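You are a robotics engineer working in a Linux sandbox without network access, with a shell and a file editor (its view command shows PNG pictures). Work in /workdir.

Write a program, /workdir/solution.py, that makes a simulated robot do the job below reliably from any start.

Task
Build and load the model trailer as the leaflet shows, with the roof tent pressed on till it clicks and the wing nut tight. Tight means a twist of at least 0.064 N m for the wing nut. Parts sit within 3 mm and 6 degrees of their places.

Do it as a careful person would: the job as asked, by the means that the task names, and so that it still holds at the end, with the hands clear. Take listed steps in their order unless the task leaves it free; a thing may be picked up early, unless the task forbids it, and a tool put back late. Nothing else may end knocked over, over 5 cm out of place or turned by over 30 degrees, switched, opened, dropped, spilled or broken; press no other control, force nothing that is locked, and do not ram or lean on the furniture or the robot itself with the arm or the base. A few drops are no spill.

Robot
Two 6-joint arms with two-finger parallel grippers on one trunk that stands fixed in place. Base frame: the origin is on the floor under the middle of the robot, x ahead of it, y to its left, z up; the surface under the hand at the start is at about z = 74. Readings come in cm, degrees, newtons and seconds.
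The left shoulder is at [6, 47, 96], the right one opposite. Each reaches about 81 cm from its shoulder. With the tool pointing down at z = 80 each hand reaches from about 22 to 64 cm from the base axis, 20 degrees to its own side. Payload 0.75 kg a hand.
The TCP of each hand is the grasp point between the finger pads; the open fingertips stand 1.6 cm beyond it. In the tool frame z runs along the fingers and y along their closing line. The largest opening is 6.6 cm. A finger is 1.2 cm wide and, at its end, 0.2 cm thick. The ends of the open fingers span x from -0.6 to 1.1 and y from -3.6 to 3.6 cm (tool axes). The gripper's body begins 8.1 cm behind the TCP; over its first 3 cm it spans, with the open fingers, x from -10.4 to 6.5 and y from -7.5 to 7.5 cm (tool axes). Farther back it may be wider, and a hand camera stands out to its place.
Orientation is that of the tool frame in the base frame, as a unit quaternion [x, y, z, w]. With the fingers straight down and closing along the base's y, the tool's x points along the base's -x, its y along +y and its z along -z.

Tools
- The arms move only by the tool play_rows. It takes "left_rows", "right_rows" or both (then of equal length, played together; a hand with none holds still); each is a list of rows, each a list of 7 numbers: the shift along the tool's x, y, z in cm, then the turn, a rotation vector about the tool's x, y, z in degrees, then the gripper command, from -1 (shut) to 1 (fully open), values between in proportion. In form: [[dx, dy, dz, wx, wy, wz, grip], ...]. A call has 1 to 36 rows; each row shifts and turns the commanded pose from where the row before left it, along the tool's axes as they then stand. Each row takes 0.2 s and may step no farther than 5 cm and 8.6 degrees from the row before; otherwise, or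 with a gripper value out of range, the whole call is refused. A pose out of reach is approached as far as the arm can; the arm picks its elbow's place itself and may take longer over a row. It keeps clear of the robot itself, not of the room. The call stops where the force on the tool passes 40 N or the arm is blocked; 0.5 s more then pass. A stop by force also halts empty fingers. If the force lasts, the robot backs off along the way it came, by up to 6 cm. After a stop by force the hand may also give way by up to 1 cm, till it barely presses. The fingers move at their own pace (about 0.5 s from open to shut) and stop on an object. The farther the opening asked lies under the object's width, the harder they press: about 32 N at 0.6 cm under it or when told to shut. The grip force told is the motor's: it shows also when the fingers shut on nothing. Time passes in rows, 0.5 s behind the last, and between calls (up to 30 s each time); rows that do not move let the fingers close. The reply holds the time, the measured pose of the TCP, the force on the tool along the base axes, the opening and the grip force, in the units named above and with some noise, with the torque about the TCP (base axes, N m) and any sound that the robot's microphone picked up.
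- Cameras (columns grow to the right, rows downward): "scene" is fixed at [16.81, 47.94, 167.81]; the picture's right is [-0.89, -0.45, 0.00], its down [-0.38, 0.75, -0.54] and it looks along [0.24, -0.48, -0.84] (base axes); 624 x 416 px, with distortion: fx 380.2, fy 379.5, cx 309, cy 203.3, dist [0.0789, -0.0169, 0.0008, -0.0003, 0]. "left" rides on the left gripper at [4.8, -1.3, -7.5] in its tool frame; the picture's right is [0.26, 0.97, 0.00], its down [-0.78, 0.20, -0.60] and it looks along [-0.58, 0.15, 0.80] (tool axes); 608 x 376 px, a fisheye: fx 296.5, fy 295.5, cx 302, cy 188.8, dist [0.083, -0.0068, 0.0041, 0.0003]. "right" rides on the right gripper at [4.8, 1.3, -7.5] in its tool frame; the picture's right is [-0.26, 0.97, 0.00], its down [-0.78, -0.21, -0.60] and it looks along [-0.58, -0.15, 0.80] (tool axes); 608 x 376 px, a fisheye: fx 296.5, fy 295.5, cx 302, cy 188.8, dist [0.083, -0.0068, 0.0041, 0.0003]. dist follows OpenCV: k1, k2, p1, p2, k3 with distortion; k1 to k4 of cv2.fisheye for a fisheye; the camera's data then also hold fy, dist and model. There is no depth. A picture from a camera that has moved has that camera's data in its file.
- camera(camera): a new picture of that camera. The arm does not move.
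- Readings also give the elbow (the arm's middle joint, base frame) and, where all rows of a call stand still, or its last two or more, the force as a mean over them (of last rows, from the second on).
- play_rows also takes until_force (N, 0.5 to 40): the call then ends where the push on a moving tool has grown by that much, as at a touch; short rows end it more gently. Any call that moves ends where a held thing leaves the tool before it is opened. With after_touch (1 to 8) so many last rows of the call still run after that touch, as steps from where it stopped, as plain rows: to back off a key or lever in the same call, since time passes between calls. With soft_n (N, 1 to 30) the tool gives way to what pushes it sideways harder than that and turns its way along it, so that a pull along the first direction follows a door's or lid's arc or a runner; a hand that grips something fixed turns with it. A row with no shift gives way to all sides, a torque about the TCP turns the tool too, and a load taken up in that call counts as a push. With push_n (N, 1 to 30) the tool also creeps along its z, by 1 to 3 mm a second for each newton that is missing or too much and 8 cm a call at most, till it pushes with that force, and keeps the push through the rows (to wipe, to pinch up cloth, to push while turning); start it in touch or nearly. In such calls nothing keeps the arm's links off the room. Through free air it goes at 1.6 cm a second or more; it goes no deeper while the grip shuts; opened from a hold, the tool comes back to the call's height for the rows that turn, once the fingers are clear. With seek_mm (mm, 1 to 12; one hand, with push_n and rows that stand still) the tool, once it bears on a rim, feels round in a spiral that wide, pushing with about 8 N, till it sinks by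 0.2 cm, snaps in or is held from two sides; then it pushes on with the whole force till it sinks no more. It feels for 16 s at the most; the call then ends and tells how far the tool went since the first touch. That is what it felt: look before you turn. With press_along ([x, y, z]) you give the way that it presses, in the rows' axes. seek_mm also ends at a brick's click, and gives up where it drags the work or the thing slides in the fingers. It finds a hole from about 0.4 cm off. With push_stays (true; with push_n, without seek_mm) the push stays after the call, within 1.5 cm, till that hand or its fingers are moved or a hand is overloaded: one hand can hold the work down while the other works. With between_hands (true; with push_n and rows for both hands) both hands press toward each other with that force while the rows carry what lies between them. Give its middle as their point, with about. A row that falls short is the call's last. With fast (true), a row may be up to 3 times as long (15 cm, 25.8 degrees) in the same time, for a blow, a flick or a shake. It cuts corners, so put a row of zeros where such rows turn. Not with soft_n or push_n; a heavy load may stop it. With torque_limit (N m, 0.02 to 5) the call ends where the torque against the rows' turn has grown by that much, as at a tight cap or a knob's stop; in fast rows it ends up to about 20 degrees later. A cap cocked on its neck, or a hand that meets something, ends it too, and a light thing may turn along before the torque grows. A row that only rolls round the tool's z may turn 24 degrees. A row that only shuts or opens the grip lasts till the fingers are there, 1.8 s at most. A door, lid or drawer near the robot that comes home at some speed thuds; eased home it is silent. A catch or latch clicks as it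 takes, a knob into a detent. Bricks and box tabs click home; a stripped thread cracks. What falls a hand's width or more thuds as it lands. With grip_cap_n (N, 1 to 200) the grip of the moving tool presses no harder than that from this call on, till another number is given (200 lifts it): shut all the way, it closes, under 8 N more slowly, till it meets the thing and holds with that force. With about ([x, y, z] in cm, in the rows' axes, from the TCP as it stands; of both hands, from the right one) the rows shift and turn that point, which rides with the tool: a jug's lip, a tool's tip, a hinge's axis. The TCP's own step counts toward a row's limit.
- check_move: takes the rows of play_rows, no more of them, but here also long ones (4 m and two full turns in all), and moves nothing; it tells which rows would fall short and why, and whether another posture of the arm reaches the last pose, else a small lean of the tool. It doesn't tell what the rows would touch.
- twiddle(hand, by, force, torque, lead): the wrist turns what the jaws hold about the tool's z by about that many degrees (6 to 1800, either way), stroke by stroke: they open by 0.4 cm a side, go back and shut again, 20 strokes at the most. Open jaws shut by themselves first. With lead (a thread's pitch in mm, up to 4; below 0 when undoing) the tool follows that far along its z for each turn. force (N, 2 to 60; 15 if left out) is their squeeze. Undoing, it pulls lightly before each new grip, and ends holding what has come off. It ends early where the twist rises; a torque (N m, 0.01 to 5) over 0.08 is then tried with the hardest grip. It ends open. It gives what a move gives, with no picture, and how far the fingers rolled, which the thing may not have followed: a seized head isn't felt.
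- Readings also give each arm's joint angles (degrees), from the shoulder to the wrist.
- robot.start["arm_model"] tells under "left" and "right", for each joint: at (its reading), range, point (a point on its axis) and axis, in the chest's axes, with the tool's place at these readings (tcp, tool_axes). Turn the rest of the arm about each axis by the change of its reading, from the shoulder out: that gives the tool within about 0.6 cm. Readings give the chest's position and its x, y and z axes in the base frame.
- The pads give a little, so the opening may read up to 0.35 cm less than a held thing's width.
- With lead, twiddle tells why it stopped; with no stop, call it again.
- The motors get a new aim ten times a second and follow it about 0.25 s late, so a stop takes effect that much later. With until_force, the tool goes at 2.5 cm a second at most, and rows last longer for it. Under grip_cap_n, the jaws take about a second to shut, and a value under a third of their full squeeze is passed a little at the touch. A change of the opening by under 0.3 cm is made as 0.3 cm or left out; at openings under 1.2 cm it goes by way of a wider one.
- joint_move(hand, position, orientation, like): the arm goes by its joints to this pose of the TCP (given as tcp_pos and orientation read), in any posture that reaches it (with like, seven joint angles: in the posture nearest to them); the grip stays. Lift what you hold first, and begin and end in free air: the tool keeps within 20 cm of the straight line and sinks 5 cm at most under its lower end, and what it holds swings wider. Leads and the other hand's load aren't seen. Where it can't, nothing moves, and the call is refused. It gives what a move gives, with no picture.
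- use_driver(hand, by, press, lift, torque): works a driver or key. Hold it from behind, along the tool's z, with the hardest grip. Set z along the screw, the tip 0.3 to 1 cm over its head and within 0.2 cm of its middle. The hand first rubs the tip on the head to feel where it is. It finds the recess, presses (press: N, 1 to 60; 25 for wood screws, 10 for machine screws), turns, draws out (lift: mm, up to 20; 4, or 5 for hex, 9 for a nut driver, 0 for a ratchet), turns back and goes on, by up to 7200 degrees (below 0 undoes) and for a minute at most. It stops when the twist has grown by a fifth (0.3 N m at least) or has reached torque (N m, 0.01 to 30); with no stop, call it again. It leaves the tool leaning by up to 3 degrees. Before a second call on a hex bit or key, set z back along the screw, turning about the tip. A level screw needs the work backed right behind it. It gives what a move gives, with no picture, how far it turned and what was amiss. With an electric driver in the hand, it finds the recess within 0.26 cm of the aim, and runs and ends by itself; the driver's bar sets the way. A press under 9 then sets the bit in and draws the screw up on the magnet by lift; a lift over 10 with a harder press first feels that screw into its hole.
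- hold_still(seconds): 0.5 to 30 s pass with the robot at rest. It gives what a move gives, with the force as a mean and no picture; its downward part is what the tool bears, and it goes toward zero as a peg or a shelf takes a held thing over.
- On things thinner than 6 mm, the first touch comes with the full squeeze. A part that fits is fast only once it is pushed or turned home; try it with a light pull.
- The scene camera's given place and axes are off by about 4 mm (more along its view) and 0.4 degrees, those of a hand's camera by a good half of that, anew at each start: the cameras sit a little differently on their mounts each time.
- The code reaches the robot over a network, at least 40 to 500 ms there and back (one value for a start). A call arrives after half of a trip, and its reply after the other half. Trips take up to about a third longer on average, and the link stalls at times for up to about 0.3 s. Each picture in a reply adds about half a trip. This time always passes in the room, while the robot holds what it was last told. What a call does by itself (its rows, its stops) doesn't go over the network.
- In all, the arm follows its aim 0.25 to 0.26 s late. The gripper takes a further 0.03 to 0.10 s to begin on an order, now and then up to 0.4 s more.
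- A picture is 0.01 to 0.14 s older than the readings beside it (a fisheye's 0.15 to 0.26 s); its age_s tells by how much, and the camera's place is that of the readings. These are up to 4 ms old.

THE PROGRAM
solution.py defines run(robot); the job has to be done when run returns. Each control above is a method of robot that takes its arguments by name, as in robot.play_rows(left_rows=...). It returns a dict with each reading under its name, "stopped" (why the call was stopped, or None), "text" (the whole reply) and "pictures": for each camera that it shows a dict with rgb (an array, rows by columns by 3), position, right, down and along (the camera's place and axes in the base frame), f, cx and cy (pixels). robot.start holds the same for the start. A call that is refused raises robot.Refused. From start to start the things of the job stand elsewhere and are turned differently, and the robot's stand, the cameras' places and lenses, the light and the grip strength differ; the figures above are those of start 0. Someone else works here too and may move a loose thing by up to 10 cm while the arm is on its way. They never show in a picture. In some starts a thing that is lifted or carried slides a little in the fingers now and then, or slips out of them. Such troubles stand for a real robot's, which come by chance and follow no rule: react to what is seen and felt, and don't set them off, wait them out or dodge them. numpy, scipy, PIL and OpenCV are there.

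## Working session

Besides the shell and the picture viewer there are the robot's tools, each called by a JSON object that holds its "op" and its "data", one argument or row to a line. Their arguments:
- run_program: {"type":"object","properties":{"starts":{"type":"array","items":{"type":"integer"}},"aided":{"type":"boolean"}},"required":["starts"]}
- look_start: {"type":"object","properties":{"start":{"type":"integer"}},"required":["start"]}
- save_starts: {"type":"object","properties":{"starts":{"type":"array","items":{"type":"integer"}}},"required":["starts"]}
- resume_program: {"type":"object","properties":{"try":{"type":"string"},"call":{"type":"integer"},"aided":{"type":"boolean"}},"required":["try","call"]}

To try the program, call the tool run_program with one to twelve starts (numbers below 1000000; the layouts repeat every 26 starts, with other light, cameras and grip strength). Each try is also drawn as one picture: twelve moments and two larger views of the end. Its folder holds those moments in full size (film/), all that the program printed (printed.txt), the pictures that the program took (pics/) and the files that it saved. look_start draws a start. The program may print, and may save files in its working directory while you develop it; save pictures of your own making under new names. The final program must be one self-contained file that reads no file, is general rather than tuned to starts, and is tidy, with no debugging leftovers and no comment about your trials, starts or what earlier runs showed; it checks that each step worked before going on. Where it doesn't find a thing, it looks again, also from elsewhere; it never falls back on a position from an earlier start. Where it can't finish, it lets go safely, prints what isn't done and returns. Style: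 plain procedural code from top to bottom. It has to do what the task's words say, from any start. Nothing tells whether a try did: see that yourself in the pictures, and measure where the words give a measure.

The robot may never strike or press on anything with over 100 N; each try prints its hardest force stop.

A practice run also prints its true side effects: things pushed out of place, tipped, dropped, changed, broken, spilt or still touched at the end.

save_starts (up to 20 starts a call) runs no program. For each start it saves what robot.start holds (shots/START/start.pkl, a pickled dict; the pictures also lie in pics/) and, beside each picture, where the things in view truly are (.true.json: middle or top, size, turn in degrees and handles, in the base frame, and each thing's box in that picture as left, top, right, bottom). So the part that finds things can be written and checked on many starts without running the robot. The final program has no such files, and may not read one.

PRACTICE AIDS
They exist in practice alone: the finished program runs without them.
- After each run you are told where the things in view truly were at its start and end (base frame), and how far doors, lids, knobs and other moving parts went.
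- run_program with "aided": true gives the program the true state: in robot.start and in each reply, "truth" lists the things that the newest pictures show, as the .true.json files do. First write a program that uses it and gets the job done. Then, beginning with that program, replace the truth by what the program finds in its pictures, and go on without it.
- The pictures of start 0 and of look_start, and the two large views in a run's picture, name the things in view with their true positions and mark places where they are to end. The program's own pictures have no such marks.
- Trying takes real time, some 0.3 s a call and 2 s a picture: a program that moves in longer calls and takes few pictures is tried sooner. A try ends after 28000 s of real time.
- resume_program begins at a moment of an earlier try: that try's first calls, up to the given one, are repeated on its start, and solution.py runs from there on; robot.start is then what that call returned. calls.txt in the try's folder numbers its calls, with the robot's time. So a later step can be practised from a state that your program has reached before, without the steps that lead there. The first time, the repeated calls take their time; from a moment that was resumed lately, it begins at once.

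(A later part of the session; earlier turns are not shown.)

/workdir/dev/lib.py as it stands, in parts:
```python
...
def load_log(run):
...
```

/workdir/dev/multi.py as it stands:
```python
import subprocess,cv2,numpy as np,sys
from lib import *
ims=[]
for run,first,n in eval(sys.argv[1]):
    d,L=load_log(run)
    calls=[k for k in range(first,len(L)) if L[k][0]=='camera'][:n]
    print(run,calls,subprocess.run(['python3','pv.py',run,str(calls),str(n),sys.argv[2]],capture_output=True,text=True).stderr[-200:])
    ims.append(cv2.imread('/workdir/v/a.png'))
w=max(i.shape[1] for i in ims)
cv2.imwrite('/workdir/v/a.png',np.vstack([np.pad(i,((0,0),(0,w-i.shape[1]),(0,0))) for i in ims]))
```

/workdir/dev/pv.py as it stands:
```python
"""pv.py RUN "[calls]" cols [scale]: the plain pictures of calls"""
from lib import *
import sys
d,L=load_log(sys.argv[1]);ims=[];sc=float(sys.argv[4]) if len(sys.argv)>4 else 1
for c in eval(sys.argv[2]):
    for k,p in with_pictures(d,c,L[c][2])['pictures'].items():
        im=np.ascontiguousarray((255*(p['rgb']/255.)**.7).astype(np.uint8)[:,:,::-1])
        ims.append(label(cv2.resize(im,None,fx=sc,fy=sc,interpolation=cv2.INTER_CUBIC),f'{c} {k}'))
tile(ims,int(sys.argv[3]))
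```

```bash
cd /workdir; awk '/CHECKPOINT 17 /,0' runs/026_start145/trace.txt | cut -c1-200 | head -70; ls runs/026_start145
```

```text
[1036] CHECKPOINT 17 time 1785.30 real 2872.35
[1036]   plan 3.85 [2, 0] 0
[1036] MOVE nut 1 left False 3.02 lean 0.53 0.00 [0.   0.1  2.11] [37.36 -0.08 73.88] 1785.30
[1039]    sight nut 1 0.82 49.69 [ 0.09 -0.05 -0.   -0.84 -0.32 -1.55]
[1042]    sight nut 1 0.88 62.10 [-0.05  0.04  0.01 -0.08 -0.05 -0.13]
[1044]    in [-0.05 -0.04  0.07  0.2   0.04 -0.37]
[1045]    shut 2.87 3.02 33.10
[1049]    load nut 1 0.58 41.89 [ 0.   -0.01 -0.08 -0.87  0.27  0.24]
[1051]    down [ 0.14 -0.08  0.   -0.08 -0.13 -0.  ]
[1055]   plan 1.24 [0] 0
[1055] MOVE nut 1 right True 3.02 lean 0.00 0.00 [0.   0.1  2.11] [ 53.18 -15.15  91.42] 1824.10
[1058]    sight nut 1 0.75 52.52 [-0.01 -0.19 -0.03 -1.15 -0.18  0.51]
[1061]    sight nut 1 0.80 64.12 [-0.01  0.02  0.03 -0.36 -0.01 -0.37]
[1063]    in [ 0.03  0.06  0.34 -0.24  0.11 -0.18]
[1064]    shut 2.87 3.02 33.10
[1067]    load nut 1 0.68 49.85 [-0.01 -0.02 -0.08  0.82 -0.35  0.7 ]
[1067]    trailer 0.28 229.25 [ 0.68 -0.28  0.17  0.19  0.57 -0.77]
[1070]   large [(np.float64(0.64), 684), (np.float64(0.64), 685), (np.float64(0.36), 274)]
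[1070] REFOUND TRAILER [-0.08  0.06  0.09  0.91 -0.37 -0.04]
[1073]    load nut 1 0.68 50.52 [ 0.04 -0.02 -0.07  1.    0.48  0.24]
[1073]    trailer 0.60 527.15 [ 0.07 -0.14  0.02 -1.01  0.33  0.07]
[1073]     carrier 0.70 276.19 [-0.    0.01  0.01  0.11 -0.02  0.14]
[1076]    load nut 1 0.71 53.75 [-0.03  0.01  0.06  0.02  0.35  0.38]
[1076]    trailer 0.54 382.68 [ 0.01  0.04  0.04 -0.01  0.12 -0.21]
[1076]     carrier 0.62 209.43 [-0.02  0.16  0.04  0.02  0.03  0.35]
[1076]   over 1.23 [-2.04  1.66  0.17  1.39  2.61 -0.59]
[1085]   ready 4 2.85 [-2.3   1.69  0.14  2.31  2.69 -0.36]
[1086]   lowered 0.69 [-2.05  1.66  0.14  2.03  2.39 -0.1 ] [-5.0, -4.5, 18.5]
[1087]    load nut 1 0.64 48.75 [-0.01  0.01  0.03 -0.23 -0.18  0.29]
[1087]    trailer 0.58 429.00 [ 0.04  0.03 -0.09 -0.18 -0.27 -0.44]
[1087]     carrier 0.68 222.16 [-0.01  0.02  0.02  0.12  0.04  0.26]
[1087]   in? 2.68 0.18 [-2.12  1.64  0.18  2.42  2.57 -0.21]
[1087]   MISSED nut 1 False
[1089]   POST 29 5.56 0.0 [ 0.25 -0.93 -0.26] 13.58
[1092]    load nut 1 0.63 46.74 [-0.    0.01 -0.   -0.34 -0.25  0.07]
[1092]    trailer 0.54 397.14 [-0.04 -0.06 -0.11 -0.26  0.17 -0.55]
[1092]     carrier 0.62 206.39 [ 0.    0.02  0.06  0.01 -0.    0.33]
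[1093]    trailer 0.56 744.77 [-0.2   0.03 -0.03  0.14  0.06  0.06]
[1093]     carrier 0.58 322.74 [-0.03  0.02  0.03  0.04  0.15  0.1 ]
[1093]    across False 0.73 13.69 [ 0.   -0.02  0.03  0.05 -0.21 -0.06]
[1093]   over 1.23 [-2.12  1.61  0.24  2.47  2.71 -0.14]
[1102]   ready 4 2.66 [-2.1   1.63  0.24  2.06  2.56 -0.23]
[1103]   lowered 0.69 [-1.81  1.64  0.22  1.77  2.23 -0.22] [3.7, 1.7, 20.7]
[1104]    load nut 1 0.69 52.79 [-0.03  0.01  0.03 -0.16  0.12 -0.22]
[1104]    trailer 0.54 393.04 [-0.04  0.28 -0.09  0.09  0.06 -0.51]
[1104]     carrier 0.61 206.77 [ 0.    0.04  0.09  0.   -0.02  0.51]
[1105]    trailer 0.49 646.05 [-0.26  0.01  0.05 -0.13  0.43 -0.  ]
[1105]     carrier 0.64 357.26 [-0.04  0.03  0.03  0.19  0.09  0.08]
[1105]    across False 0.50 10.34 [ 0.01 -0.   -0.04 -0.01 -0.15  0.03]
[1105]   in? 2.68 0.16 [-2.13  1.63  0.16  1.62  2.32  0.03]
[1105]   MISSED nut 1 False
[1108]    load nut 1 0.71 52.75 [-0.01 -0.   -0.01 -0.2   0.29 -0.04]
[1108]    trailer 0.55 400.50 [ 0.04 -0.38 -0.08 -0.13 -0.18 -0.33]
[1108]     carrier 0.66 220.19 [ 0.    0.04  0.09  0.15 -0.06  0.47]
[1109]    trailer 0.55 730.25 [-0.22  0.02 -0.04  0.1   0.27 -0.07]
[1109]     carrier 0.59 326.18 [-0.01  0.02  0.03  0.    0.03  0.08]
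[1109]    across False 0.64 13.83 [-0.01 -0.    0.07  0.02 -0.41 -0.08]
[1109]   over 1.23 [-2.11  1.66  0.23  1.99  2.74 -0.44]
[1118]   ready 4 2.74 [-2.18  1.66  0.23  2.05  2.75 -0.09]
[1119]   lowered 0.69 [-1.87  1.63  0.23  1.81  2.35 -0.13] [0.2, 0.9, 19.9]
[1120]    load nut 1 0.75 55.75 [ 0.01 -0.    0.05 -0.22 -0.06  0.01]
[1120]    trailer 0.55 405.20 [ 0.    0.21 -0.1   0.01  0.2  -0.7 ]
[1120]     carrier 0.60 203.44 [ 0.    0.03  0.07 -0.06 -0.02  0.47]
[1121]    trailer 0.49 654.65 [-0.25  0.03  0.05 -0.13  0.53 -0.09]
[1121]     carrier 0.65 358.24 [-0.04  0.06  0.03  0.26  0.02  0.19]
[1121]    across False 0.56 10.63 [-0.    0.01 -0.01  0.03 -0.25  0.04]
[1121]   in? 2.69 0.19 [-2.13  1.64  0.19  1.7   2.27  0.13]
[1121]   MISSED nut 1 False
[1124]    load nut 1 0.64 47.82 [ 0.01 -0.   -0.02 -0.18 -0.03  0.19]
[1124]    trailer 0.57 413.59 [-0.03 -0.45  0.03 -0.01 -0.23 -0.04]
calls.txt
ck_1000.pkl
ck_101.pkl
ck_1036.pkl
ck_166.pkl
ck_232.pkl
ck_292.pkl
ck_357.pkl
ck_36.pkl
ck_389.pkl
ck_413.pkl
ck_442.pkl
ck_487.pkl
ck_516.pkl
ck_589.pkl
ck_621.pkl
ck_681.pkl
ck_751.pkl
ck_848.pkl
film
film.png
fits.pkl
log.pkl
pics
printed.txt
solution.py
trace.txt
```

```bash
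cd /workdir/dev; cat > /tmp/q.py <<'E'
from st import *
import sys
d,L=load_log(sys.argv[1])
for c in range(int(sys.argv[2]),int(sys.argv[3])):
    n,a,r=L[c][:3]
    if n=='camera': print(c,'camera',a); continue
    h='right' if 'right_rows' in a or a.get('hand')=='right' else 'left'
    rows=a.get(h+'_rows',[])
    print(c,n,h,len(rows),{k:v for k,v in a.items() if 'rows' not in k},np.round(np.sum(rows,0)[:6],1) if len(rows) else '',r[h+'_tcp_pos'],r[h+'_joint angles'],r[h+'_wrist_force'],r[h+'_gripper_width'],r['stopped'])
E
cp /tmp/q.py q.py; python3 q.py 026_start145 1064 1090 | cut -c1-250; cat ../src/40_arms.py
```

```text
1064 play_rows right 2 {} [0. 0. 0. 0. 0. 0.] [36.86, 0.23, 75.7] [57.1, 57.6, 0.0, 54.7, -0.9, 67.3, -107.9] [-2.7, -4.3, 6.1] 2.87 None
1065 play_rows right 6 {} [ 0.  -0.  -2.7  0.7  0.2  0. ] [36.51, -0.29, 76.27] [57.1, 56.6, 0.0, 55.6, -0.9, 68.7, -108.0] [6.6, 11.0, -3.5] 2.87 None
1066 play_rows right 17 {} [ 17.8  12.1 -17.2   0.2  -1.7  -0.4] [50.32, -15.36, 93.77] [35.1, 44.4, 0.0, 44.8, 1.1, 93.1, -131.5] [1.8, 2.4, -1.6] 2.87 None
1067 camera {'camera': 'right'}
1068 play_rows right 36 {} [ -3.3   2.   -6.7 -11.1 -13.6 231.1] [52.42, -15.88, 100.7] [24.3, 34.7, 0.0, 53.7, 28.0, 82.3, 89.0] [12.6, 6.1, 0.3] 2.87 None
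1069 play_rows right 2 {} [ 0.   0.1 -0.1 -0.2  0.3  2.7] [52.42, -15.86, 100.95] [24.2, 34.7, 0.0, 53.4, 28.4, 82.6, 91.9] [-1.7, -1.8, -3.6] 2.87 None
1070 camera {'camera': 'right'}
1071 play_rows right 6 {} [-0.6 -2.3  0.5  4.7 -0.9 -1.1] [50.71, -16.6, 99.3] [24.1, 34.3, 0.0, 56.8, 28.4, 85.1, 89.3] [2.6, 2.2, -3.1] 2.87 None
1072 play_rows right 35 {} [  -2.6   -2.7    6.5   18.3    8.4 -229.6] [50.93, -15.95, 94.05] [34.6, 44.9, 0.0, 43.3, 0.0, 94.0, -130.2] [-9.9, -7.0, -2.4] 2.87 None
1073 camera {'camera': 'right'}
1074 play_rows right 3 {} [-0.2  0.2  1.8 -2.6 -1.5 -1.2] [50.6, -16.15, 93.05] [34.9, 45.8, 0.0, 43.5, -0.5, 94.7, -131.4] [-9.6, -5.4, 5.5] 2.87 None
1075 play_rows right 4 {} [-0.1  0.1  0.4 -0.7 -0.6 -0.2] [50.69, -15.99, 93.08] [35.0, 47.3, 0.0, 40.8, -0.7, 96.8, -131.5] [-9.4, -5.6, 9.3] 2.87 None
1076 camera {'camera': 'right'}
1077 play_rows right 4 {} [-0.1  0.1 -0.   0.1 -0.6 -0.5] [50.63, -16.22, 93.08] [34.8, 46.8, 0.0, 41.7, -0.6, 96.4, -131.8] [-6.4, -4.4, 9.6] 2.87 None
1078 play_rows right 5 {} [-0.2  0.2 -0.5  0.  -0.  -0. ] [50.58, -16.34, 93.08] [34.6, 46.7, 0.0, 41.9, -0.3, 96.6, -132.1] [1.0, 1.0, 7.9] 2.87 None
1079 play_rows right 5 {} [ 0.  -0.3  0.4 -0.   0.  -0.2] [50.63, -16.16, 93.05] [34.8, 46.9, 0.0, 41.5, -0.4, 96.5, -132.0] [-5.8, -3.5, 10.4] 2.87 None
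1080 play_rows right 5 {} [-0.2  0.2 -0.5  0.  -0.  -0. ] [50.57, -16.34, 93.08] [34.6, 46.7, 0.0, 41.9, -0.2, 96.5, -132.3] [-1.4, -1.1, 7.2] 2.87 None
1081 play_rows right 4 {} [ 0.1 -0.2  0.5 -0.   0.  -0. ] [50.61, -16.15, 93.07] [34.8, 46.9, 0.0, 41.6, -0.3, 96.4, -132.2] [-8.5, -6.0, 9.8] 2.87 None
1082 play_rows right 5 {} [-0.2  0.2 -0.5  0.  -0.   0. ] [50.57, -16.3, 93.06] [34.7, 46.8, 0.0, 41.8, -0.3, 96.6, -132.0] [-6.5, -5.9, 4.1] 2.87 None
1083 play_rows right 4 {} [-0.  -0.2  0.9 -0.7 -0.7 -0.1] [50.62, -16.17, 93.04] [34.7, 47.4, 0.0, 40.7, -0.2, 97.2, -132.2] [-6.1, -5.7, 13.9] 2.87 None
1084 play_rows right 5 {} [-0.2  0.2 -0.5  0.  -0.   0. ] [50.61, -16.26, 93.07] [34.7, 47.6, 0.0, 40.3, -0.3, 97.8, -132.2] [6.1, 2.7, 13.7] 2.87 None
1085 play_rows right 4 {} [ 0.1 -0.2  0.4  0.  -0.   0. ] [50.62, -16.23, 93.05] [34.6, 47.4, 0.0, 40.6, -0.1, 97.4, -132.1] [-8.1, -6.2, 14.3] 2.87 None
1086 play_rows right 9 {} [ 0.1 -0.1  0.3  0.  -0.   0. ] [50.7, -16.01, 93.05] [34.8, 47.6, 0.0, 40.3, -0.1, 97.2, -132.2] [-5.0, -4.5, 18.5] 2.87 None
1087 camera {'camera': 'right'}
1088 play_rows right 6 {} [-0.1  0.2 -0.7  0.   0.5  0. ] [50.61, -16.19, 93.08] [34.8, 47.6, 0.0, 40.3, -0.5, 97.7, -132.2] [-7.7, -4.8, 11.2] 2.87 None
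1089 play_rows right 4 {} [ 0.  -0.1  0.2  0.1 -0.1 -0.1] [50.65, -16.05, 93.08] [34.9, 47.6, 0.0, 40.3, -0.5, 97.3, -132.1] [-3.9, -4.6, 12.7] 2.87 None
# ---------------------------------------------------------------------------------------------
# The arms. Joint angles are true ones unless they are called "read": true = read + offsets.
# ---------------------------------------------------------------------------------------------
HANDS = ("left", "right")
SHOULDERS = {"left": np.array([6, 47, 96]), "right": np.array([6, -47, 96])}
UPPER_ARM, FOREARM, HAND_LENGTH, ELBOW_BEND = 30.585, 30.0, 19.97, 11.23
JOINT_LIMITS = np.array([(-110, -60, ELBOW_BEND + 14, -110, 12, -168), (110, 67, 160, 110, 120, 168)])
FRICTION_LAG = np.array([0.09, 0.7, 0.27, 0.1, 0.17, 0.1])
LEAST_STEP = np.array([0.04, 0.12, 0.1, 0.1, 0.1, 0.15])
WIDE_OPEN = 6.6


def other_hand(hand):
    return HANDS[hand == "left"]


def elbow_pose(hand, q):
    return frame(SHOULDERS[hand]) @ turn(2, q[0]) @ turn(1, q[1] + ELBOW_BEND) @ frame((0, 0, UPPER_ARM))


def arm_pose(hand, q):
    """The tool's frame at these joint angles."""
    wrist = elbow_pose(hand, q) @ turn(1, q[2] - ELBOW_BEND) @ frame((0, 0, FOREARM))
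    return wrist @ turn(2, q[3]) @ turn(1, q[4]) @ turn(2, q[5]) @ frame((0, 0, HAND_LENGTH))


def arm_joints(hand, poses):
    """Joint angles for one tool frame or many. Out of reach, the elbow comes out straight."""
    wrist = poses[..., :3, 3] - HAND_LENGTH * poses[..., :3, 2] - SHOULDERS[hand]
    waist = np.arctan2(wrist[..., 1], wrist[..., 0])
    bend = np.arccos(np.clip(((wrist**2).sum(-1) - UPPER_ARM**2 - FOREARM**2) / (2 * UPPER_ARM * FOREARM), -1, 1))
    upper = np.arctan2(np.hypot(wrist[..., 0], wrist[..., 1]), wrist[..., 2])
    upper -= np.arctan2(FOREARM * np.sin(bend), UPPER_ARM + FOREARM * np.cos(bend))
    c, s, down, out = np.cos(waist), np.sin(waist), np.cos(upper + bend), np.sin(upper + bend)
    forearm = np.stack([c * down, s * down, -out, -s, c, 0 * c, c * out, s * out, down], -1)
    m = forearm.reshape(*np.shape(c), 3, 3) @ poses[..., :3, :3]
    joints = [waist, upper, bend, np.arctan2(m[..., 1, 2], m[..., 0, 2]),
              np.arccos(np.clip(m[..., 2, 2], -1, 1)), np.arctan2(m[..., 2, 1], -m[..., 2, 0])]
    return np.degrees(np.stack(joints, -1)) + (0, -ELBOW_BEND, ELBOW_BEND, 0, 0, 0)


def strain(hand, poses):
    """How hard tool frames are for an arm: 0 well inside its ranges, infinite beyond them."""
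    joints = arm_joints(hand, poses)
    room = np.minimum(joints - JOINT_LIMITS[0], JOINT_LIMITS[1] - joints) / (10, 10, 30, 40, 20, 20)
    return np.where(room.min(-1) > 0.1, (np.clip(1 - room, 0, 1) ** 2).sum(-1), np.inf)


def read_joints(reply, hand):
    """The joint readings, sharpened by the finer reading of the TCP."""
    mirror = -1 if hand == "left" else 1
    joints = np.delete(reply[hand + "_joint angles"], 2) * (mirror, 1, 1, mirror, 1, mirror)
    here = arm_pose(hand, joints)[:3, 3]
    rates = np.array([arm_pose(hand, joints + step)[:3, 3] - here for step in 0.01 * np.eye(6)]) / 0.01
    return joints + rates @ np.linalg.solve(rates.T @ rates + 0.02 * np.eye(3), reply[hand + "_tcp_pos"] - here)


def new_arm(reply, hand):
    """sense is the way that each joint last ran; bias is where it rests from its target, friction aside."""
    read = read_joints(reply, hand)
    return {"read": read, "aim": arm_pose(hand, read), "offsets": np.zeros(6), "sense": np.ones(6),
            "bias": np.array([0, 0.4, 0, 0, 0, 0]), "opening": WIDE_OPEN, "width": reply[hand + "_gripper_width"],
            "load": None, "parked": False, "posts": []}


def tool_pose(job, hand):
    arm = job["arms"][hand]
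    return arm_pose(hand, arm["read"] + arm["offsets"])


def note_reply(job, reply):
    job["reply"] = reply
    job["snaps"] += "snap" in reply["text"] or "click" in reply["text"]
    for hand, arm in job["arms"].items():
        arm["read"], arm["width"] = read_joints(reply, hand), reply[hand + "_gripper_width"]
        if reply["stopped"]:
            arm["aim"] = arm_pose(hand, arm["read"])
    return not reply["stopped"]


def play(job, hand, aims, **options):
    """Plays rows through these commanded frames. False if a call was stopped."""
    arm, rows, last = job["arms"][hand], [], job["arms"][hand]["aim"]
    grip = float(np.clip(2 * arm["opening"] / WIDE_OPEN - 1, -1, 1))
    for aim in aims:
        distance, angle = gap(last, aim)
        for left in range(int(max(distance / 4.9, angle / 8.5)) + 1, 0, -1):
            step = to_twist(inverse(last) @ aim) / left
            last = last @ from_twist(step)
            rows.append(([*map(float, step), grip], last))
    for first in range(0, len(rows), 36):
        batch = rows[first:first + 36]
        arm["aim"] = batch[-1][1]
        reply = job["robot"].play_rows(**{hand + "_rows": [row for row, _ in batch]}, **options)
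        if not note_reply(job, reply):
            return False
        if "out of reach" in reply["text"]:
            arm["aim"] = arm_pose(hand, arm["read"])
            return False
    return True


def bearing_on(job, hand, force=6):
    """Whether the hand presses down on something, by more than its joints' friction would show."""
    return job["reply"][hand + "_wrist_force"][2] > force


def follow(job, hand, path, free=True, **options):
    """Moves through a list of joint angles. Each target leads its joint by as much as friction holds
    that joint back; a move through free air also measures the joints' bias anew."""
    arm = job["arms"][hand]
    at, target, moved, targets = arm["read"], arm_joints(hand, arm["aim"]), np.zeros(6, bool), []
    for joints in path:
        step = joints - arm["offsets"] - at
        going = (np.abs(step) > LEAST_STEP) | (moved & (step * arm["sense"] > 0))
        turned = going & (step * arm["sense"] < 0)
        arm["sense"] = np.where(turned, -arm["sense"], arm["sense"])
        lead = arm["sense"] * FRICTION_LAG - arm["bias"]
        if turned.any() and not targets:
            targets.append(np.where(turned, at + lead, target))
        at, moved = np.where(going, at + step, at), moved | going
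        target = np.where(going, at + lead, target)
        targets.append(target)
    done = play(job, hand, [arm_pose(hand, joints) for joints in targets + targets[-1:]], **options)
    if done and free and not bearing_on(job, hand):
        arm["bias"] = arm["bias"] + moved * 0.65 * np.clip(arm["read"] - at, -1.5, 1.5)
    return done


def line_path(hand, start, goal, step=2.0):
    """Joint angles along the straight way between two tool frames."""
    distance, angle = gap(start, goal)
    count = int(max(distance / step, angle / (2 * step))) + 1
    return list(arm_joints(hand, np.array([blend(start, goal, (k + 1) / count) for k in range(count)])))


def swing_path(hand, start, goal):
    """Joint angles that change evenly between two sets of them, gently at both ends."""
    marks = [arm_pose(hand, start + (goal - start) * share) for share in np.linspace(0, 1, 7)]
    distance, angle = 6 * np.max([gap(a, b) for a, b in zip(marks, marks[1:])], axis=0)
    count = int(max(distance / 4.2, angle / 8)) + 1
    shares = np.r_[0.35, 1:count, count - 0.35, count] / count if count > 1 else (0.5, 1)
    return [start + (goal - start) * share for share in shares]


def glide(job, hand, pose, step=2.0, **options):
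    return follow(job, hand, line_path(hand, tool_pose(job, hand), pose, step), **options)


def settle(job, hand, pose, tolerance=0.08, tries=3):
    """Brings the tool to rest at a pose in free air."""
    for _ in range(tries):
        distance, angle = gap(tool_pose(job, hand), pose)
        if distance < tolerance and angle < 7 * tolerance:
            break
        if not glide(job, hand, pose, 1.0):
            return False
        if bearing_on(job, hand):
            break
    return True


def set_opening(job, hand, opening, **options):
    job["arms"][hand]["opening"] = opening
    return play(job, hand, [job["arms"][hand]["aim"]] * 2, **options)
```

```bash
cd /workdir/dev; python3 multi.py "[('026_start145',1067,8)]" 1
```

```text
026_start145 [1067, 1070, 1073, 1076, 1087, 1092, 1093, 1104] 
```

View /workdir/v/a.png

```text
read_image /workdir/v/a.png failed: ret.returncode=1, ret.stderr=b'convert: the picture is 4880x378 pixels; each side may be at most 4096\n'
```

```bash
cd /workdir/dev; python3 ov.py 026_start145 "[1067,1070,1073,1076,1093,1104]" 1 "(0,0,608,376)" 3
```

```text
Traceback (most recent call last):
  File "/workdir/dev/ov.py", line 19, in <module>
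    fs=[f for f in F if f['call']==c];v=view_of(job,d,L,fs[0]);items=[]
                                                        ~~^^^
IndexError: list index out of range
```

```bash
cd /workdir/dev; python3 pv.py 026_start145 "[1067,1070,1073,1076,1093,1104]" 3 1
```

```text
(no output)
```

View /workdir/v/a.png

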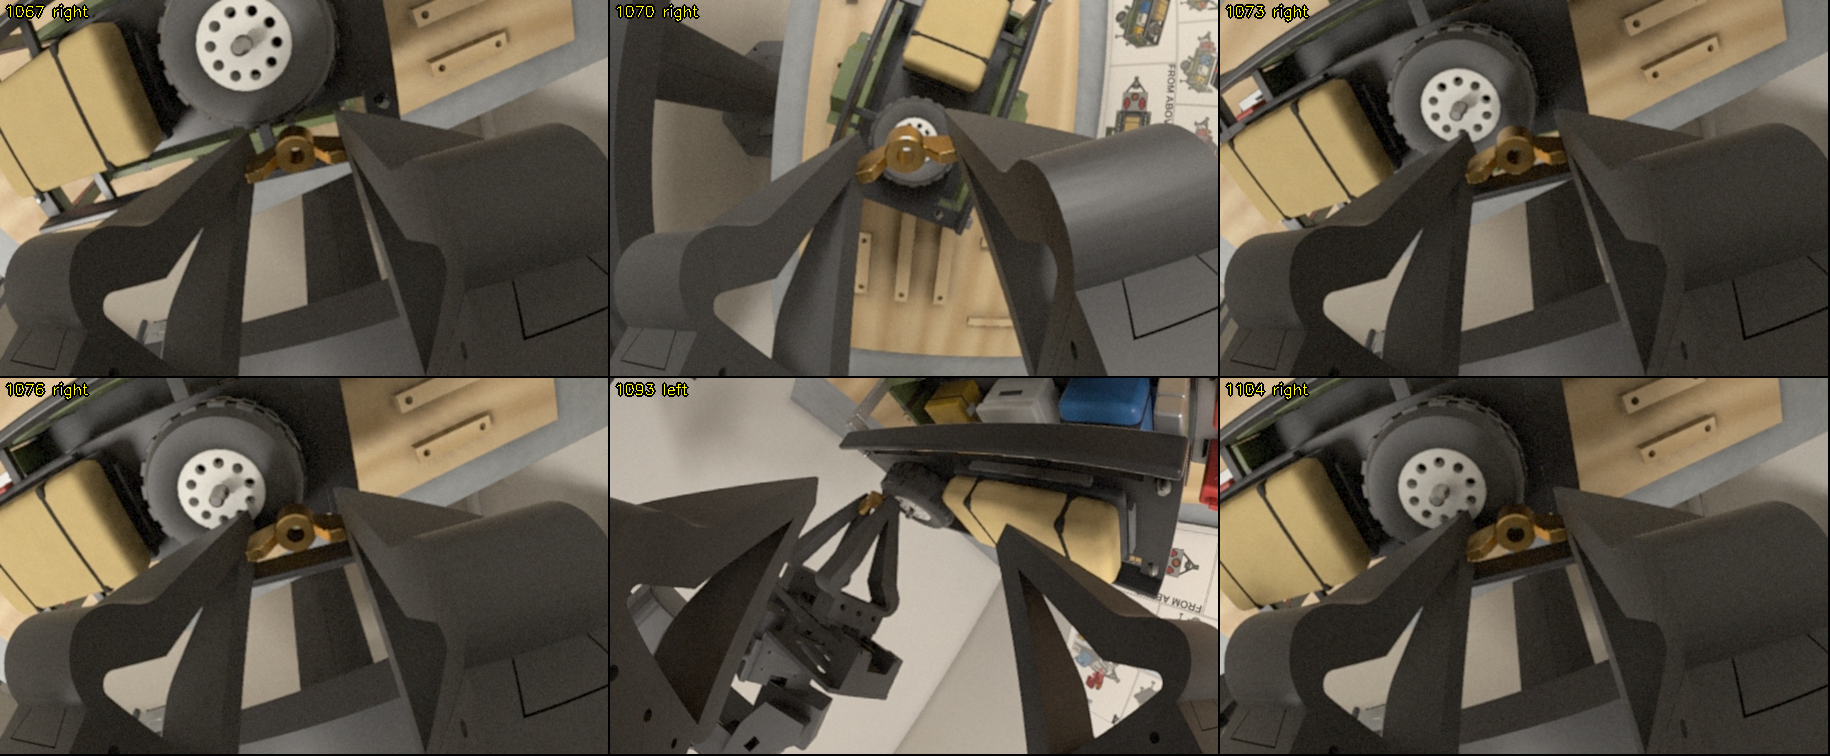

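```bash
cd /workdir; cat src/70_hands.py
```

```text
# ---------------------------------------------------------------------------------------------
# Handling: looking closely, taking a part, and putting it down.
# ---------------------------------------------------------------------------------------------
SEEN = 0.5


def named(job, kind):
    return [thing for thing in job["things"] if thing["kind"] == kind]


def held_pose(job, hand):
    return tool_pose(job, hand) @ job["arms"][hand]["hold"]


def look(job, hand):
    """A new view from a hand; what it holds is taken to be where it was in the fingers."""
    arm = job["arms"][hand]
    if arm["load"]:
        arm["load"]["pose"] = held_pose(job, hand)
    return take_view(job, hand)


def in_holder(job, part):
    if part["name"] not in HOLDERS or part["pose"] is None:
        return False
    return np.dot(gap(job["board"]["pose"] @ flat(*HOLDERS[part["name"]]), part["pose"]), (1, 0.1)) < 1.2


def sight_stock(job, view, part):
    """A part's pose in its holder, as the board and all that the holders hold show it; None if they aren't seen."""
    board, stock = job["board"], [thing for thing in job["things"] if in_holder(job, thing)]
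    whole = joined([(board["shape"], np.eye(4)), *((thing["shape"], flat(*HOLDERS[thing["name"]])) for thing in stock)])
    fit = fit_pose(view, whole, board["pose"], wrist_doubt(view, board["pose"], 0.15, 0.35), blockers(job, board, *stock))
    trace("   stock", fit["match"], fit["count"], to_twist(inverse(part["pose"]) @ fit["pose"] @ flat(*HOLDERS[part["name"]])))
    return fit["pose"] @ flat(*HOLDERS[part["name"]]) if fit["match"] > SEEN and fit["count"] > 60 else None


def sight(job, view, part, shift, angle):
    """Refits a resting part near where it is believed to be. Gives how well the picture shows it there, or 0."""
    stocked = sight_stock(job, view, part) if in_holder(job, part) else None
    doubt = doubt_about(part, part["pose"], shift, angle) + wrist_doubt(view, part["pose"], 0.06, 0.15)
    if stocked is not None:
        part["pose"], doubt = stocked, doubt_about(part, stocked, 0.03, 0.3)
    fit = fit_pose(view, part["shape"], part["pose"], doubt, blockers(job, part))
    trace("   sight", part["name"], fit["match"], fit["count"], to_twist(inverse(part["pose"]) @ fit["pose"]))
    shown(view, part["shape"], fit, "sight " + part["name"])
    if fit["match"] < (SEEN if stocked is None and part["kind"] != "nut" else FOUND) or fit["count"] < 15:
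        return 0
    part["pose"] = fit["pose"]
    return fit["match"]


def sight_load(job, view):
    """Refits a held part, which may have slid in the fingers. False if the picture doesn't show it."""
    arm = job["arms"][view["by"]]
    part, pose, pads = arm["load"], view["tool"] @ arm["hold"], view["tool"] @ frame(FINGERTIP)
    best = None
    for slide in (0.15, 0.5, 1.1):
        doubt = spinless(part, seen_from(pose, pads, spread(slide, 0.06, slide, 1.2 + 3 * slide, 16 * slide, 1.2)))
        if slide < 1 or best["match"] < 0.62:
            fit = fit_pose(view, part["shape"], pose, doubt, blockers(job, part))
            best = fit if best is None or fit["match"] > best["match"] + 0.06 else best
    trace("   load", part["name"], best["match"], best["count"], to_twist(inverse(pads) @ best["pose"] @ inverse(pose) @ pads))
    shown(view, part["shape"], best, "load " + part["name"])
    if best["match"] < FOUND or best["count"] < 10:
        return False
    part["pose"], part["doubt"], arm["hold"] = best["pose"], best["doubt"], inverse(view["tool"]) @ best["pose"]
    return True


def level_trailer(job):
    pose = job["trailer"]["pose"]
    return flat(*pose[:2, 3], job["board"]["pose"][2, 3] + DECK_HEIGHT, yaw_of(pose))


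def sight_trailer(job, view, carrier, shift):
    """Refits the trailer with all that is on it, then by the carrier alone: the things that take the next part."""
    load, pose, whole = on_trailer(job), level_trailer(job), loaded_trailer(job)
    doubt = wrist_doubt(view, pose, 0.15, 0.35) + spread(shift, shift, 0.05, 0.1, 0.1, 4 * shift)
    fit = fit_pose(view, whole, pose, doubt, blockers(job, *load))
    trace("   trailer", fit["match"], fit["count"], to_twist(inverse(job["trailer"]["pose"]) @ fit["pose"]))
    shown(view, whole, fit, "trailer")
    if fit["match"] < FOUND or fit["count"] < 40:
        return False
    move_trailer(job, fit["pose"])
    if len(load) > 1:
        members = named(job, carrier)
        part = joined([(thing["shape"], thing["seat"]) for thing in members])
        doubt = 4 * fit["doubt"] + spread(0.05, 0.05, 0.03, 0.1, 0.1, 0.2)
        fine = refine_pose(view, part, fit["pose"], fit["pose"], doubt, blockers(job, *members))
        trace("    carrier", fine["match"], fine["count"], to_twist(inverse(fit["pose"]) @ fine["pose"]))
        if fine["match"] > SEEN:
            move_trailer(job, fine["pose"])
    return True


def nearer_hand(point):
    return min(HANDS, key=lambda hand: np.linalg.norm(point - SHOULDERS[hand]))


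def views_round(job, hand, point, distance):
    """Views down onto a point from several sides."""
    arm = job["arms"][hand]
    outward = np.degrees(np.arctan2(*(point - SHOULDERS[hand])[1::-1]))
    arm["opening"] = 0 if arm["load"] else WIDE_OPEN
    for yaw in outward + np.array([-110, -20, 110]):
        pose = look_pose(job, hand, point, distance, yaw, 25, yaw + 180)
        if pose is not None and travel(job, hand, pose):
            yield look(job, hand)


def search_trailer(job, hand):
    """Looks for the trailer round where it was last. False if it isn't found."""
    for view in views_round(job, hand, job["trailer"]["pose"][:3, 3], 30):
        fit = find_large(view, loaded_trailer(job), level_trailer(job), 10, blockers(job, *on_trailer(job)))
        if fit:
            trace("REFOUND TRAILER", to_twist(inverse(job["trailer"]["pose"]) @ fit["pose"]))
            move_trailer(job, fit["pose"])
            return True
    return False


def search(job, part):
    """Looks for a part round where it was last, then all over the table. False if it isn't found."""
    board, views, found = job["board"]["pose"], [], [(FOUND, None)]
    last, part["pose"] = [] if part["pose"] is None else [carry(part["pose"], part["skin"].mean(0))], None
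    for point in last + list(carry(board, [(-10, 32, 0), (12, 32, 0), (-8, 8, 0), (-8, -14, 0), (-6, -38, 0), (12, -20, 0)])):
        point[2] = board[2, 3]
        views = views[-3:] + list(views_round(job, nearer_hand(point), point, 28))
        found += [locate(job, part, views, likely_spots(job, part, views))] if views else []
        if last and point is last[0] and found[-1][0] < SURELY_FOUND:
            found.append(comb(job, part, views, point))
        score, pose = max(found, key=lambda entry: entry[0])
        for guess in [] if pose is None else lengthwise(part, pose):
            near = best_views(job, part, carry(guess, part["skin"].mean(0)), views, 3)
            found.append(agree(job, part, guess, doubt_about(part, guess, 0.35, 4), near))
        score, pose = max(found, key=lambda entry: entry[0])
        trace("SEARCH", part["name"], point, score, pose is not None and to_twist(pose))
        if score > (SEEN if part["kind"] == "nut" else 0.58):
            break
    part["pose"] = pose
    return pose is not None


def backed_clear(job, space, pose, distance):
    """The pose, backed off at least so far, and farther till the wide open hand is well clear."""
    fingers = finger_points(job, WIDE_OPEN, WIDE_OPEN / 2)
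    while distance < 16 and clearance(job, space, backed(pose, distance), fingers) < 3:
        distance += 1
    return backed(pose, distance)


def reachable(hand, pose):
    return within_reach(hand, pose) if strain(hand, pose) == np.inf else pose


def roomy_opening(job, space, pose, width, least):
    """An opening for a thing of this width that leaves the most room both inside and outside the fingers."""
    for play, level in ((2.0, 3), (1.4, 3), (1.2, 2), (0.9, 2), (0.7, 1)):
        opening = min(WIDE_OPEN, width + play)
        if play > least and clearance(job, space, pose, finger_points(job, opening)) >= level:
            return opening
    return min(WIDE_OPEN, width + least)


def withdraw(job, hand, distance=7):
    """Draws the open fingers back from a thing, then opens them wide."""
    pose = tool_pose(job, hand)
    glide(job, hand, backed(pose, 2.5), 0.8)
    glide(job, hand, reachable(hand, backed_clear(job, height_map(job), pose, distance)))
    set_opening(job, hand, WIDE_OPEN)


def close_on(job, hand, pose, width):
    """Goes in to a pose and shuts the fingers. False unless they then hold something of this width."""
    arm = job["arms"][hand]
    glide(job, hand, backed(pose, 0.6), 0.7)
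    if gap(tool_pose(job, hand), backed(pose, 0.6))[0] < 0.7 and settle(job, hand, pose, 0.13):
        trace("   in", to_twist(inverse(pose) @ tool_pose(job, hand)))
        opening = arm["opening"]
        if gap(tool_pose(job, hand), pose)[0] < 0.45 and set_opening(job, hand, 0) and -0.4 < arm["width"] - width < 0.25:
            trace("   shut", arm["width"], width, job["reply"][hand + "_grip_force"])
            return True
        trace("   GRASP FAILED", arm["width"], width, to_twist(inverse(pose) @ tool_pose(job, hand)))
        set_opening(job, hand, opening)
    trace("   NO GRASP", to_twist(inverse(pose) @ tool_pose(job, hand)))
    withdraw(job, hand)
    return False


def grip(job, part, move):
    """From a hand's length away, looks at a part and grips it. False if that didn't work, None if it isn't there."""
    hand, grasp, planned = move["hand"], move["grasp"], part["pose"]
    arm, space = job["arms"][hand], height_map(job, [part["name"]])
    if not sight(job, look(job, hand), part, 0.35, 4):
        return None
    if np.dot(gap(planned, part["pose"]), (1, 0.1)) > 1.6:
        trace("   ELSEWHERE", part["name"])
        return False
    pose = part["pose"] @ grasp
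    set_opening(job, hand, roomy_opening(job, space, pose, move["width"], PLAY_TO_TAKE - 0.1))
    inside = carry(inverse(grasp), part["skin"])
    inside = inside[(np.abs(inside[:, 0] - FINGERTIP[0]) < 1.5) & (np.abs(inside[:, 1]) < move["width"] / 2 + 0.3)]
    glide(job, hand, backed(pose, FINGERTIP[2] - inside[:, 2].min() + 0.9), 1.5)
    part["failed"].append((hand, grasp))
    if not sight(job, look(job, hand), part, 0.08, 1):
        trace("   UNSEEN CLOSE", part["name"])
        withdraw(job, hand)
        return False if sight(job, look(job, hand), part, 0.35, 4) else None
    if not close_on(job, hand, part["pose"] @ grasp, move["width"]):
        return False
    slid = to_twist(inverse(tool_pose(job, hand)) @ part["pose"] @ grasp) * (1, 0, 1, 0, 1, 0)
    arm.update(load=part, hold=from_twist(slid) @ inverse(grasp), held=arm["width"], source=part["pose"])
    part["failed"] = []
    return True


def take(job, part, move):
    """Goes to a resting part and grips it. False if that didn't work; the part's pose is then what is known."""
    hand = move["hand"]
    job["arms"][hand]["opening"] = WIDE_OPEN
    travel(job, hand, reachable(hand, backed_clear(job, height_map(job), part["pose"] @ move["grasp"], 7)))
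    taken = grip(job, part, move)
    if taken is None:
        search(job, part)
    return taken


def holding(job, hand):
    """Whether the hand still has its part. If not, the hand is opened."""
    arm = job["arms"][hand]
    if arm["load"] and ("left the tool" in (job["reply"]["stopped"] or "") or arm["width"] < arm["held"] - 0.3):
        trace("   LOST", arm["load"]["name"], arm["width"], arm["held"], tool_pose(job, hand)[:3, 3])
        arm["load"]["pose"], arm["load"] = held_pose(job, hand), None
        set_opening(job, hand, min(WIDE_OPEN, arm["held"] + PLAY_TO_TAKE))
    return arm["load"] is not None


def carrying_pose(job, hand, pose, height=0.0):
    """The tool's pose that brings the held part to a pose, or so high over it."""
    return reachable(hand, raised(pose, height) @ inverse(job["arms"][hand]["hold"]))


def carry_to(job, hand, pose, height):
    """Draws the held part from under any overhang, lifts it and takes it over a pose. False if it is lost on the way."""
    shift = way_out(job, job["arms"][hand]["load"])
    if shift is not None:
        trace("  OUT", shift)
        glide(job, hand, raised(tool_pose(job, hand), 0.5), 0.5, free=False)
        glide(job, hand, frame(1.2 * shift) @ tool_pose(job, hand), 0.7, free=False)
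    glide(job, hand, reachable(hand, raised(tool_pose(job, hand), 1.8)), 0.6, free=False)
    for _ in range(3):
        if not holding(job, hand) or travel(job, hand, carrying_pose(job, hand, pose, height)):
            break
    return holding(job, hand)


def let_go(job, hand, play):
    arm = job["arms"][hand]
    part, pose = arm["load"], tool_pose(job, hand)
    opening = roomy_opening(job, height_map(job, [part["name"]]), pose, arm["width"], play)
    part["pose"], arm["load"] = held_pose(job, hand), None
    set_opening(job, hand, min(opening, arm["width"] + 1.4))
    withdraw(job, hand)


def set_down(job, hand, pose):
    """Puts the held part down on the board or table. False if it is lost on the way."""
    part = job["arms"][hand]["load"]
    if not carry_to(job, hand, pose, 2.0):
        return False
    sight_load(job, look(job, hand))
    glide(job, hand, carrying_pose(job, hand, pose, 0.7), 0.7)
    glide(job, hand, carrying_pose(job, hand, pose, -0.15), 0.3, free=False)
    if not holding(job, hand):
        return False
    trace("   down", to_twist(inverse(pose) @ held_pose(job, hand)))
    let_go(job, hand, PLAY_TO_TAKE)
    part["pose"] = pose
    return True


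def spare_place(job, hand):
    """Where the held part can be put away: in its holder, or on the handiest free spot."""
    arm, part = job["arms"][hand], job["arms"][hand]["load"]
    poses = relay_poses(job, {**part, "pose": frame(part["pose"][:3, 3])}, height_map(job, [part["name"]]))
    if part["name"] in HOLDERS or not poses:
        return job["board"]["pose"] @ flat(*HOLDERS.get(part["name"], (0, 0, 0)))
    return min(poses, key=lambda pose: strain(hand, pose @ inverse(arm["hold"])))


def hand_over(job, move):
    """Passes the held part to the other hand in free air. False unless that hand then has it."""
    giver, onward = move["hand"], move["then"]
    taker, part = onward["hand"], job["arms"][giver]["load"]
    if not carry_to(job, giver, move["goal"], 0):
        return False
    sight_load(job, look(job, giver))
    job["arms"][taker].update(parked=False, opening=WIDE_OPEN)
    start, goal = (arm_joints(taker, pose) for pose in (tool_pose(job, taker), backed(part["pose"] @ onward["grasp"], HANDOVER_RUN)))
    follow(job, taker, swing_path(taker, start, goal))
    for _ in range(3):
        glide(job, taker, backed(part["pose"] @ onward["grasp"], 7))
        if not holding(job, giver) or grip(job, part, onward):
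            break
    leaving = giver if job["arms"][taker]["load"] else taker
    if leaving == giver:
        let_go(job, giver, PLAY_TO_TAKE)
        job["arms"][taker]["source"] = spare_place(job, taker)
    glide(job, leaving, backed(part["pose"] @ (move if leaving == giver else onward)["grasp"], HANDOVER_RUN))
    park(job, leaving)
    trace("  HANDED", leaving == giver)
    return holding(job, taker)


def dragging_pose(job, part, shift):
    """The hand and the pose in which its shut fingertips can best press on a part's top all along a shift, or None."""
    space, tops, fingers = height_map(job, [part["name"]]), height_map(job)[0], finger_points(job, 0)[::2]
    cells = np.argwhere(cv2.erode((tops > space[0] + 0.3).astype(np.uint8), np.ones((7, 7), np.uint8)))
    spots = np.c_[MAP_CORNER + CELL * cells, tops[tuple(cells.T)] - CELL][::1 + len(cells) // 40]
    turns = np.array([pointing(yaw, lean, toward) for yaw in range(0, 360, 30)
                      for lean, toward in [(0, 0), *product((20, 40, 52), range(0, 360, 45))]])
    points = carry(part["pose"], part["skin"])
    ahead, aside, _ = carry(turn(2, -np.degrees(np.arctan2(shift[1], shift[0]))), spots - points.mean(0)).T
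    unsteady = 0.5 * np.abs(aside) + 0.3 * max(0, np.ptp(points[:, 2]) - 2) * ahead
    poses = np.array([frame(spot) @ turns @ frame(-FINGERTIP) for spot in spots]).reshape(-1, 4, 4)
    costs = np.array([strain(hand, np.stack([poses, frame(shift) @ poses])).sum(0) for hand in HANDS])
    costs += 4 * (1 + poses[:, 2, 2]) + np.repeat(unsteady, len(turns))
    for k, index in zip(*np.unravel_index(np.argsort(costs, axis=None)[:np.isfinite(costs).sum()], costs.shape)):
        way = (poses[index], backed(poses[index], 4), frame(shift / 2) @ poses[index], frame(shift) @ poses[index])
        if all(clearance(job, space, raised(pose, 0.3), fingers) > 1 for pose in way):
            return HANDS[k], poses[index]
    return None, None


def drag_free(job, part):
    """Drags a part that no hand can grip into the open, pressing on its top. False if there is no way to."""
    for shift in better_spots(job, part)[:24:3]:
        hand, pose = dragging_pose(job, part, shift)
        trace("DRAG", part["name"], shift, hand)
        if hand:
            break
    else:
        return False
    touch, arm = inverse(part["pose"]) @ pose, job["arms"][hand]
    arm["opening"] = WIDE_OPEN
    travel(job, hand, reachable(hand, backed_clear(job, height_map(job), pose, 7)))
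    if sight(job, look(job, hand), part, 0.35, 4) and gap(part["pose"] @ touch, pose)[0] < 1:
        set_opening(job, hand, 0)
        glide(job, hand, backed(part["pose"] @ touch, 0.8), 1.0)
        glide(job, hand, part["pose"] @ touch, 0.3, free=False)
        aims = [frame(shift * share) @ arm["aim"] for share in np.r_[0, 0, 0, 0, np.linspace(0, 1.15, 20)]]
        play(job, hand, aims, push_n=4, press_along=[float(value) for value in -tool_pose(job, hand)[2, :3]])
        arm["aim"], part["pose"] = arm_pose(hand, arm["read"]), frame(shift) @ part["pose"]
        withdraw(job, hand)
    return bool(sight(job, look(job, hand), part, 0.7, 10)) or search(job, part)
```

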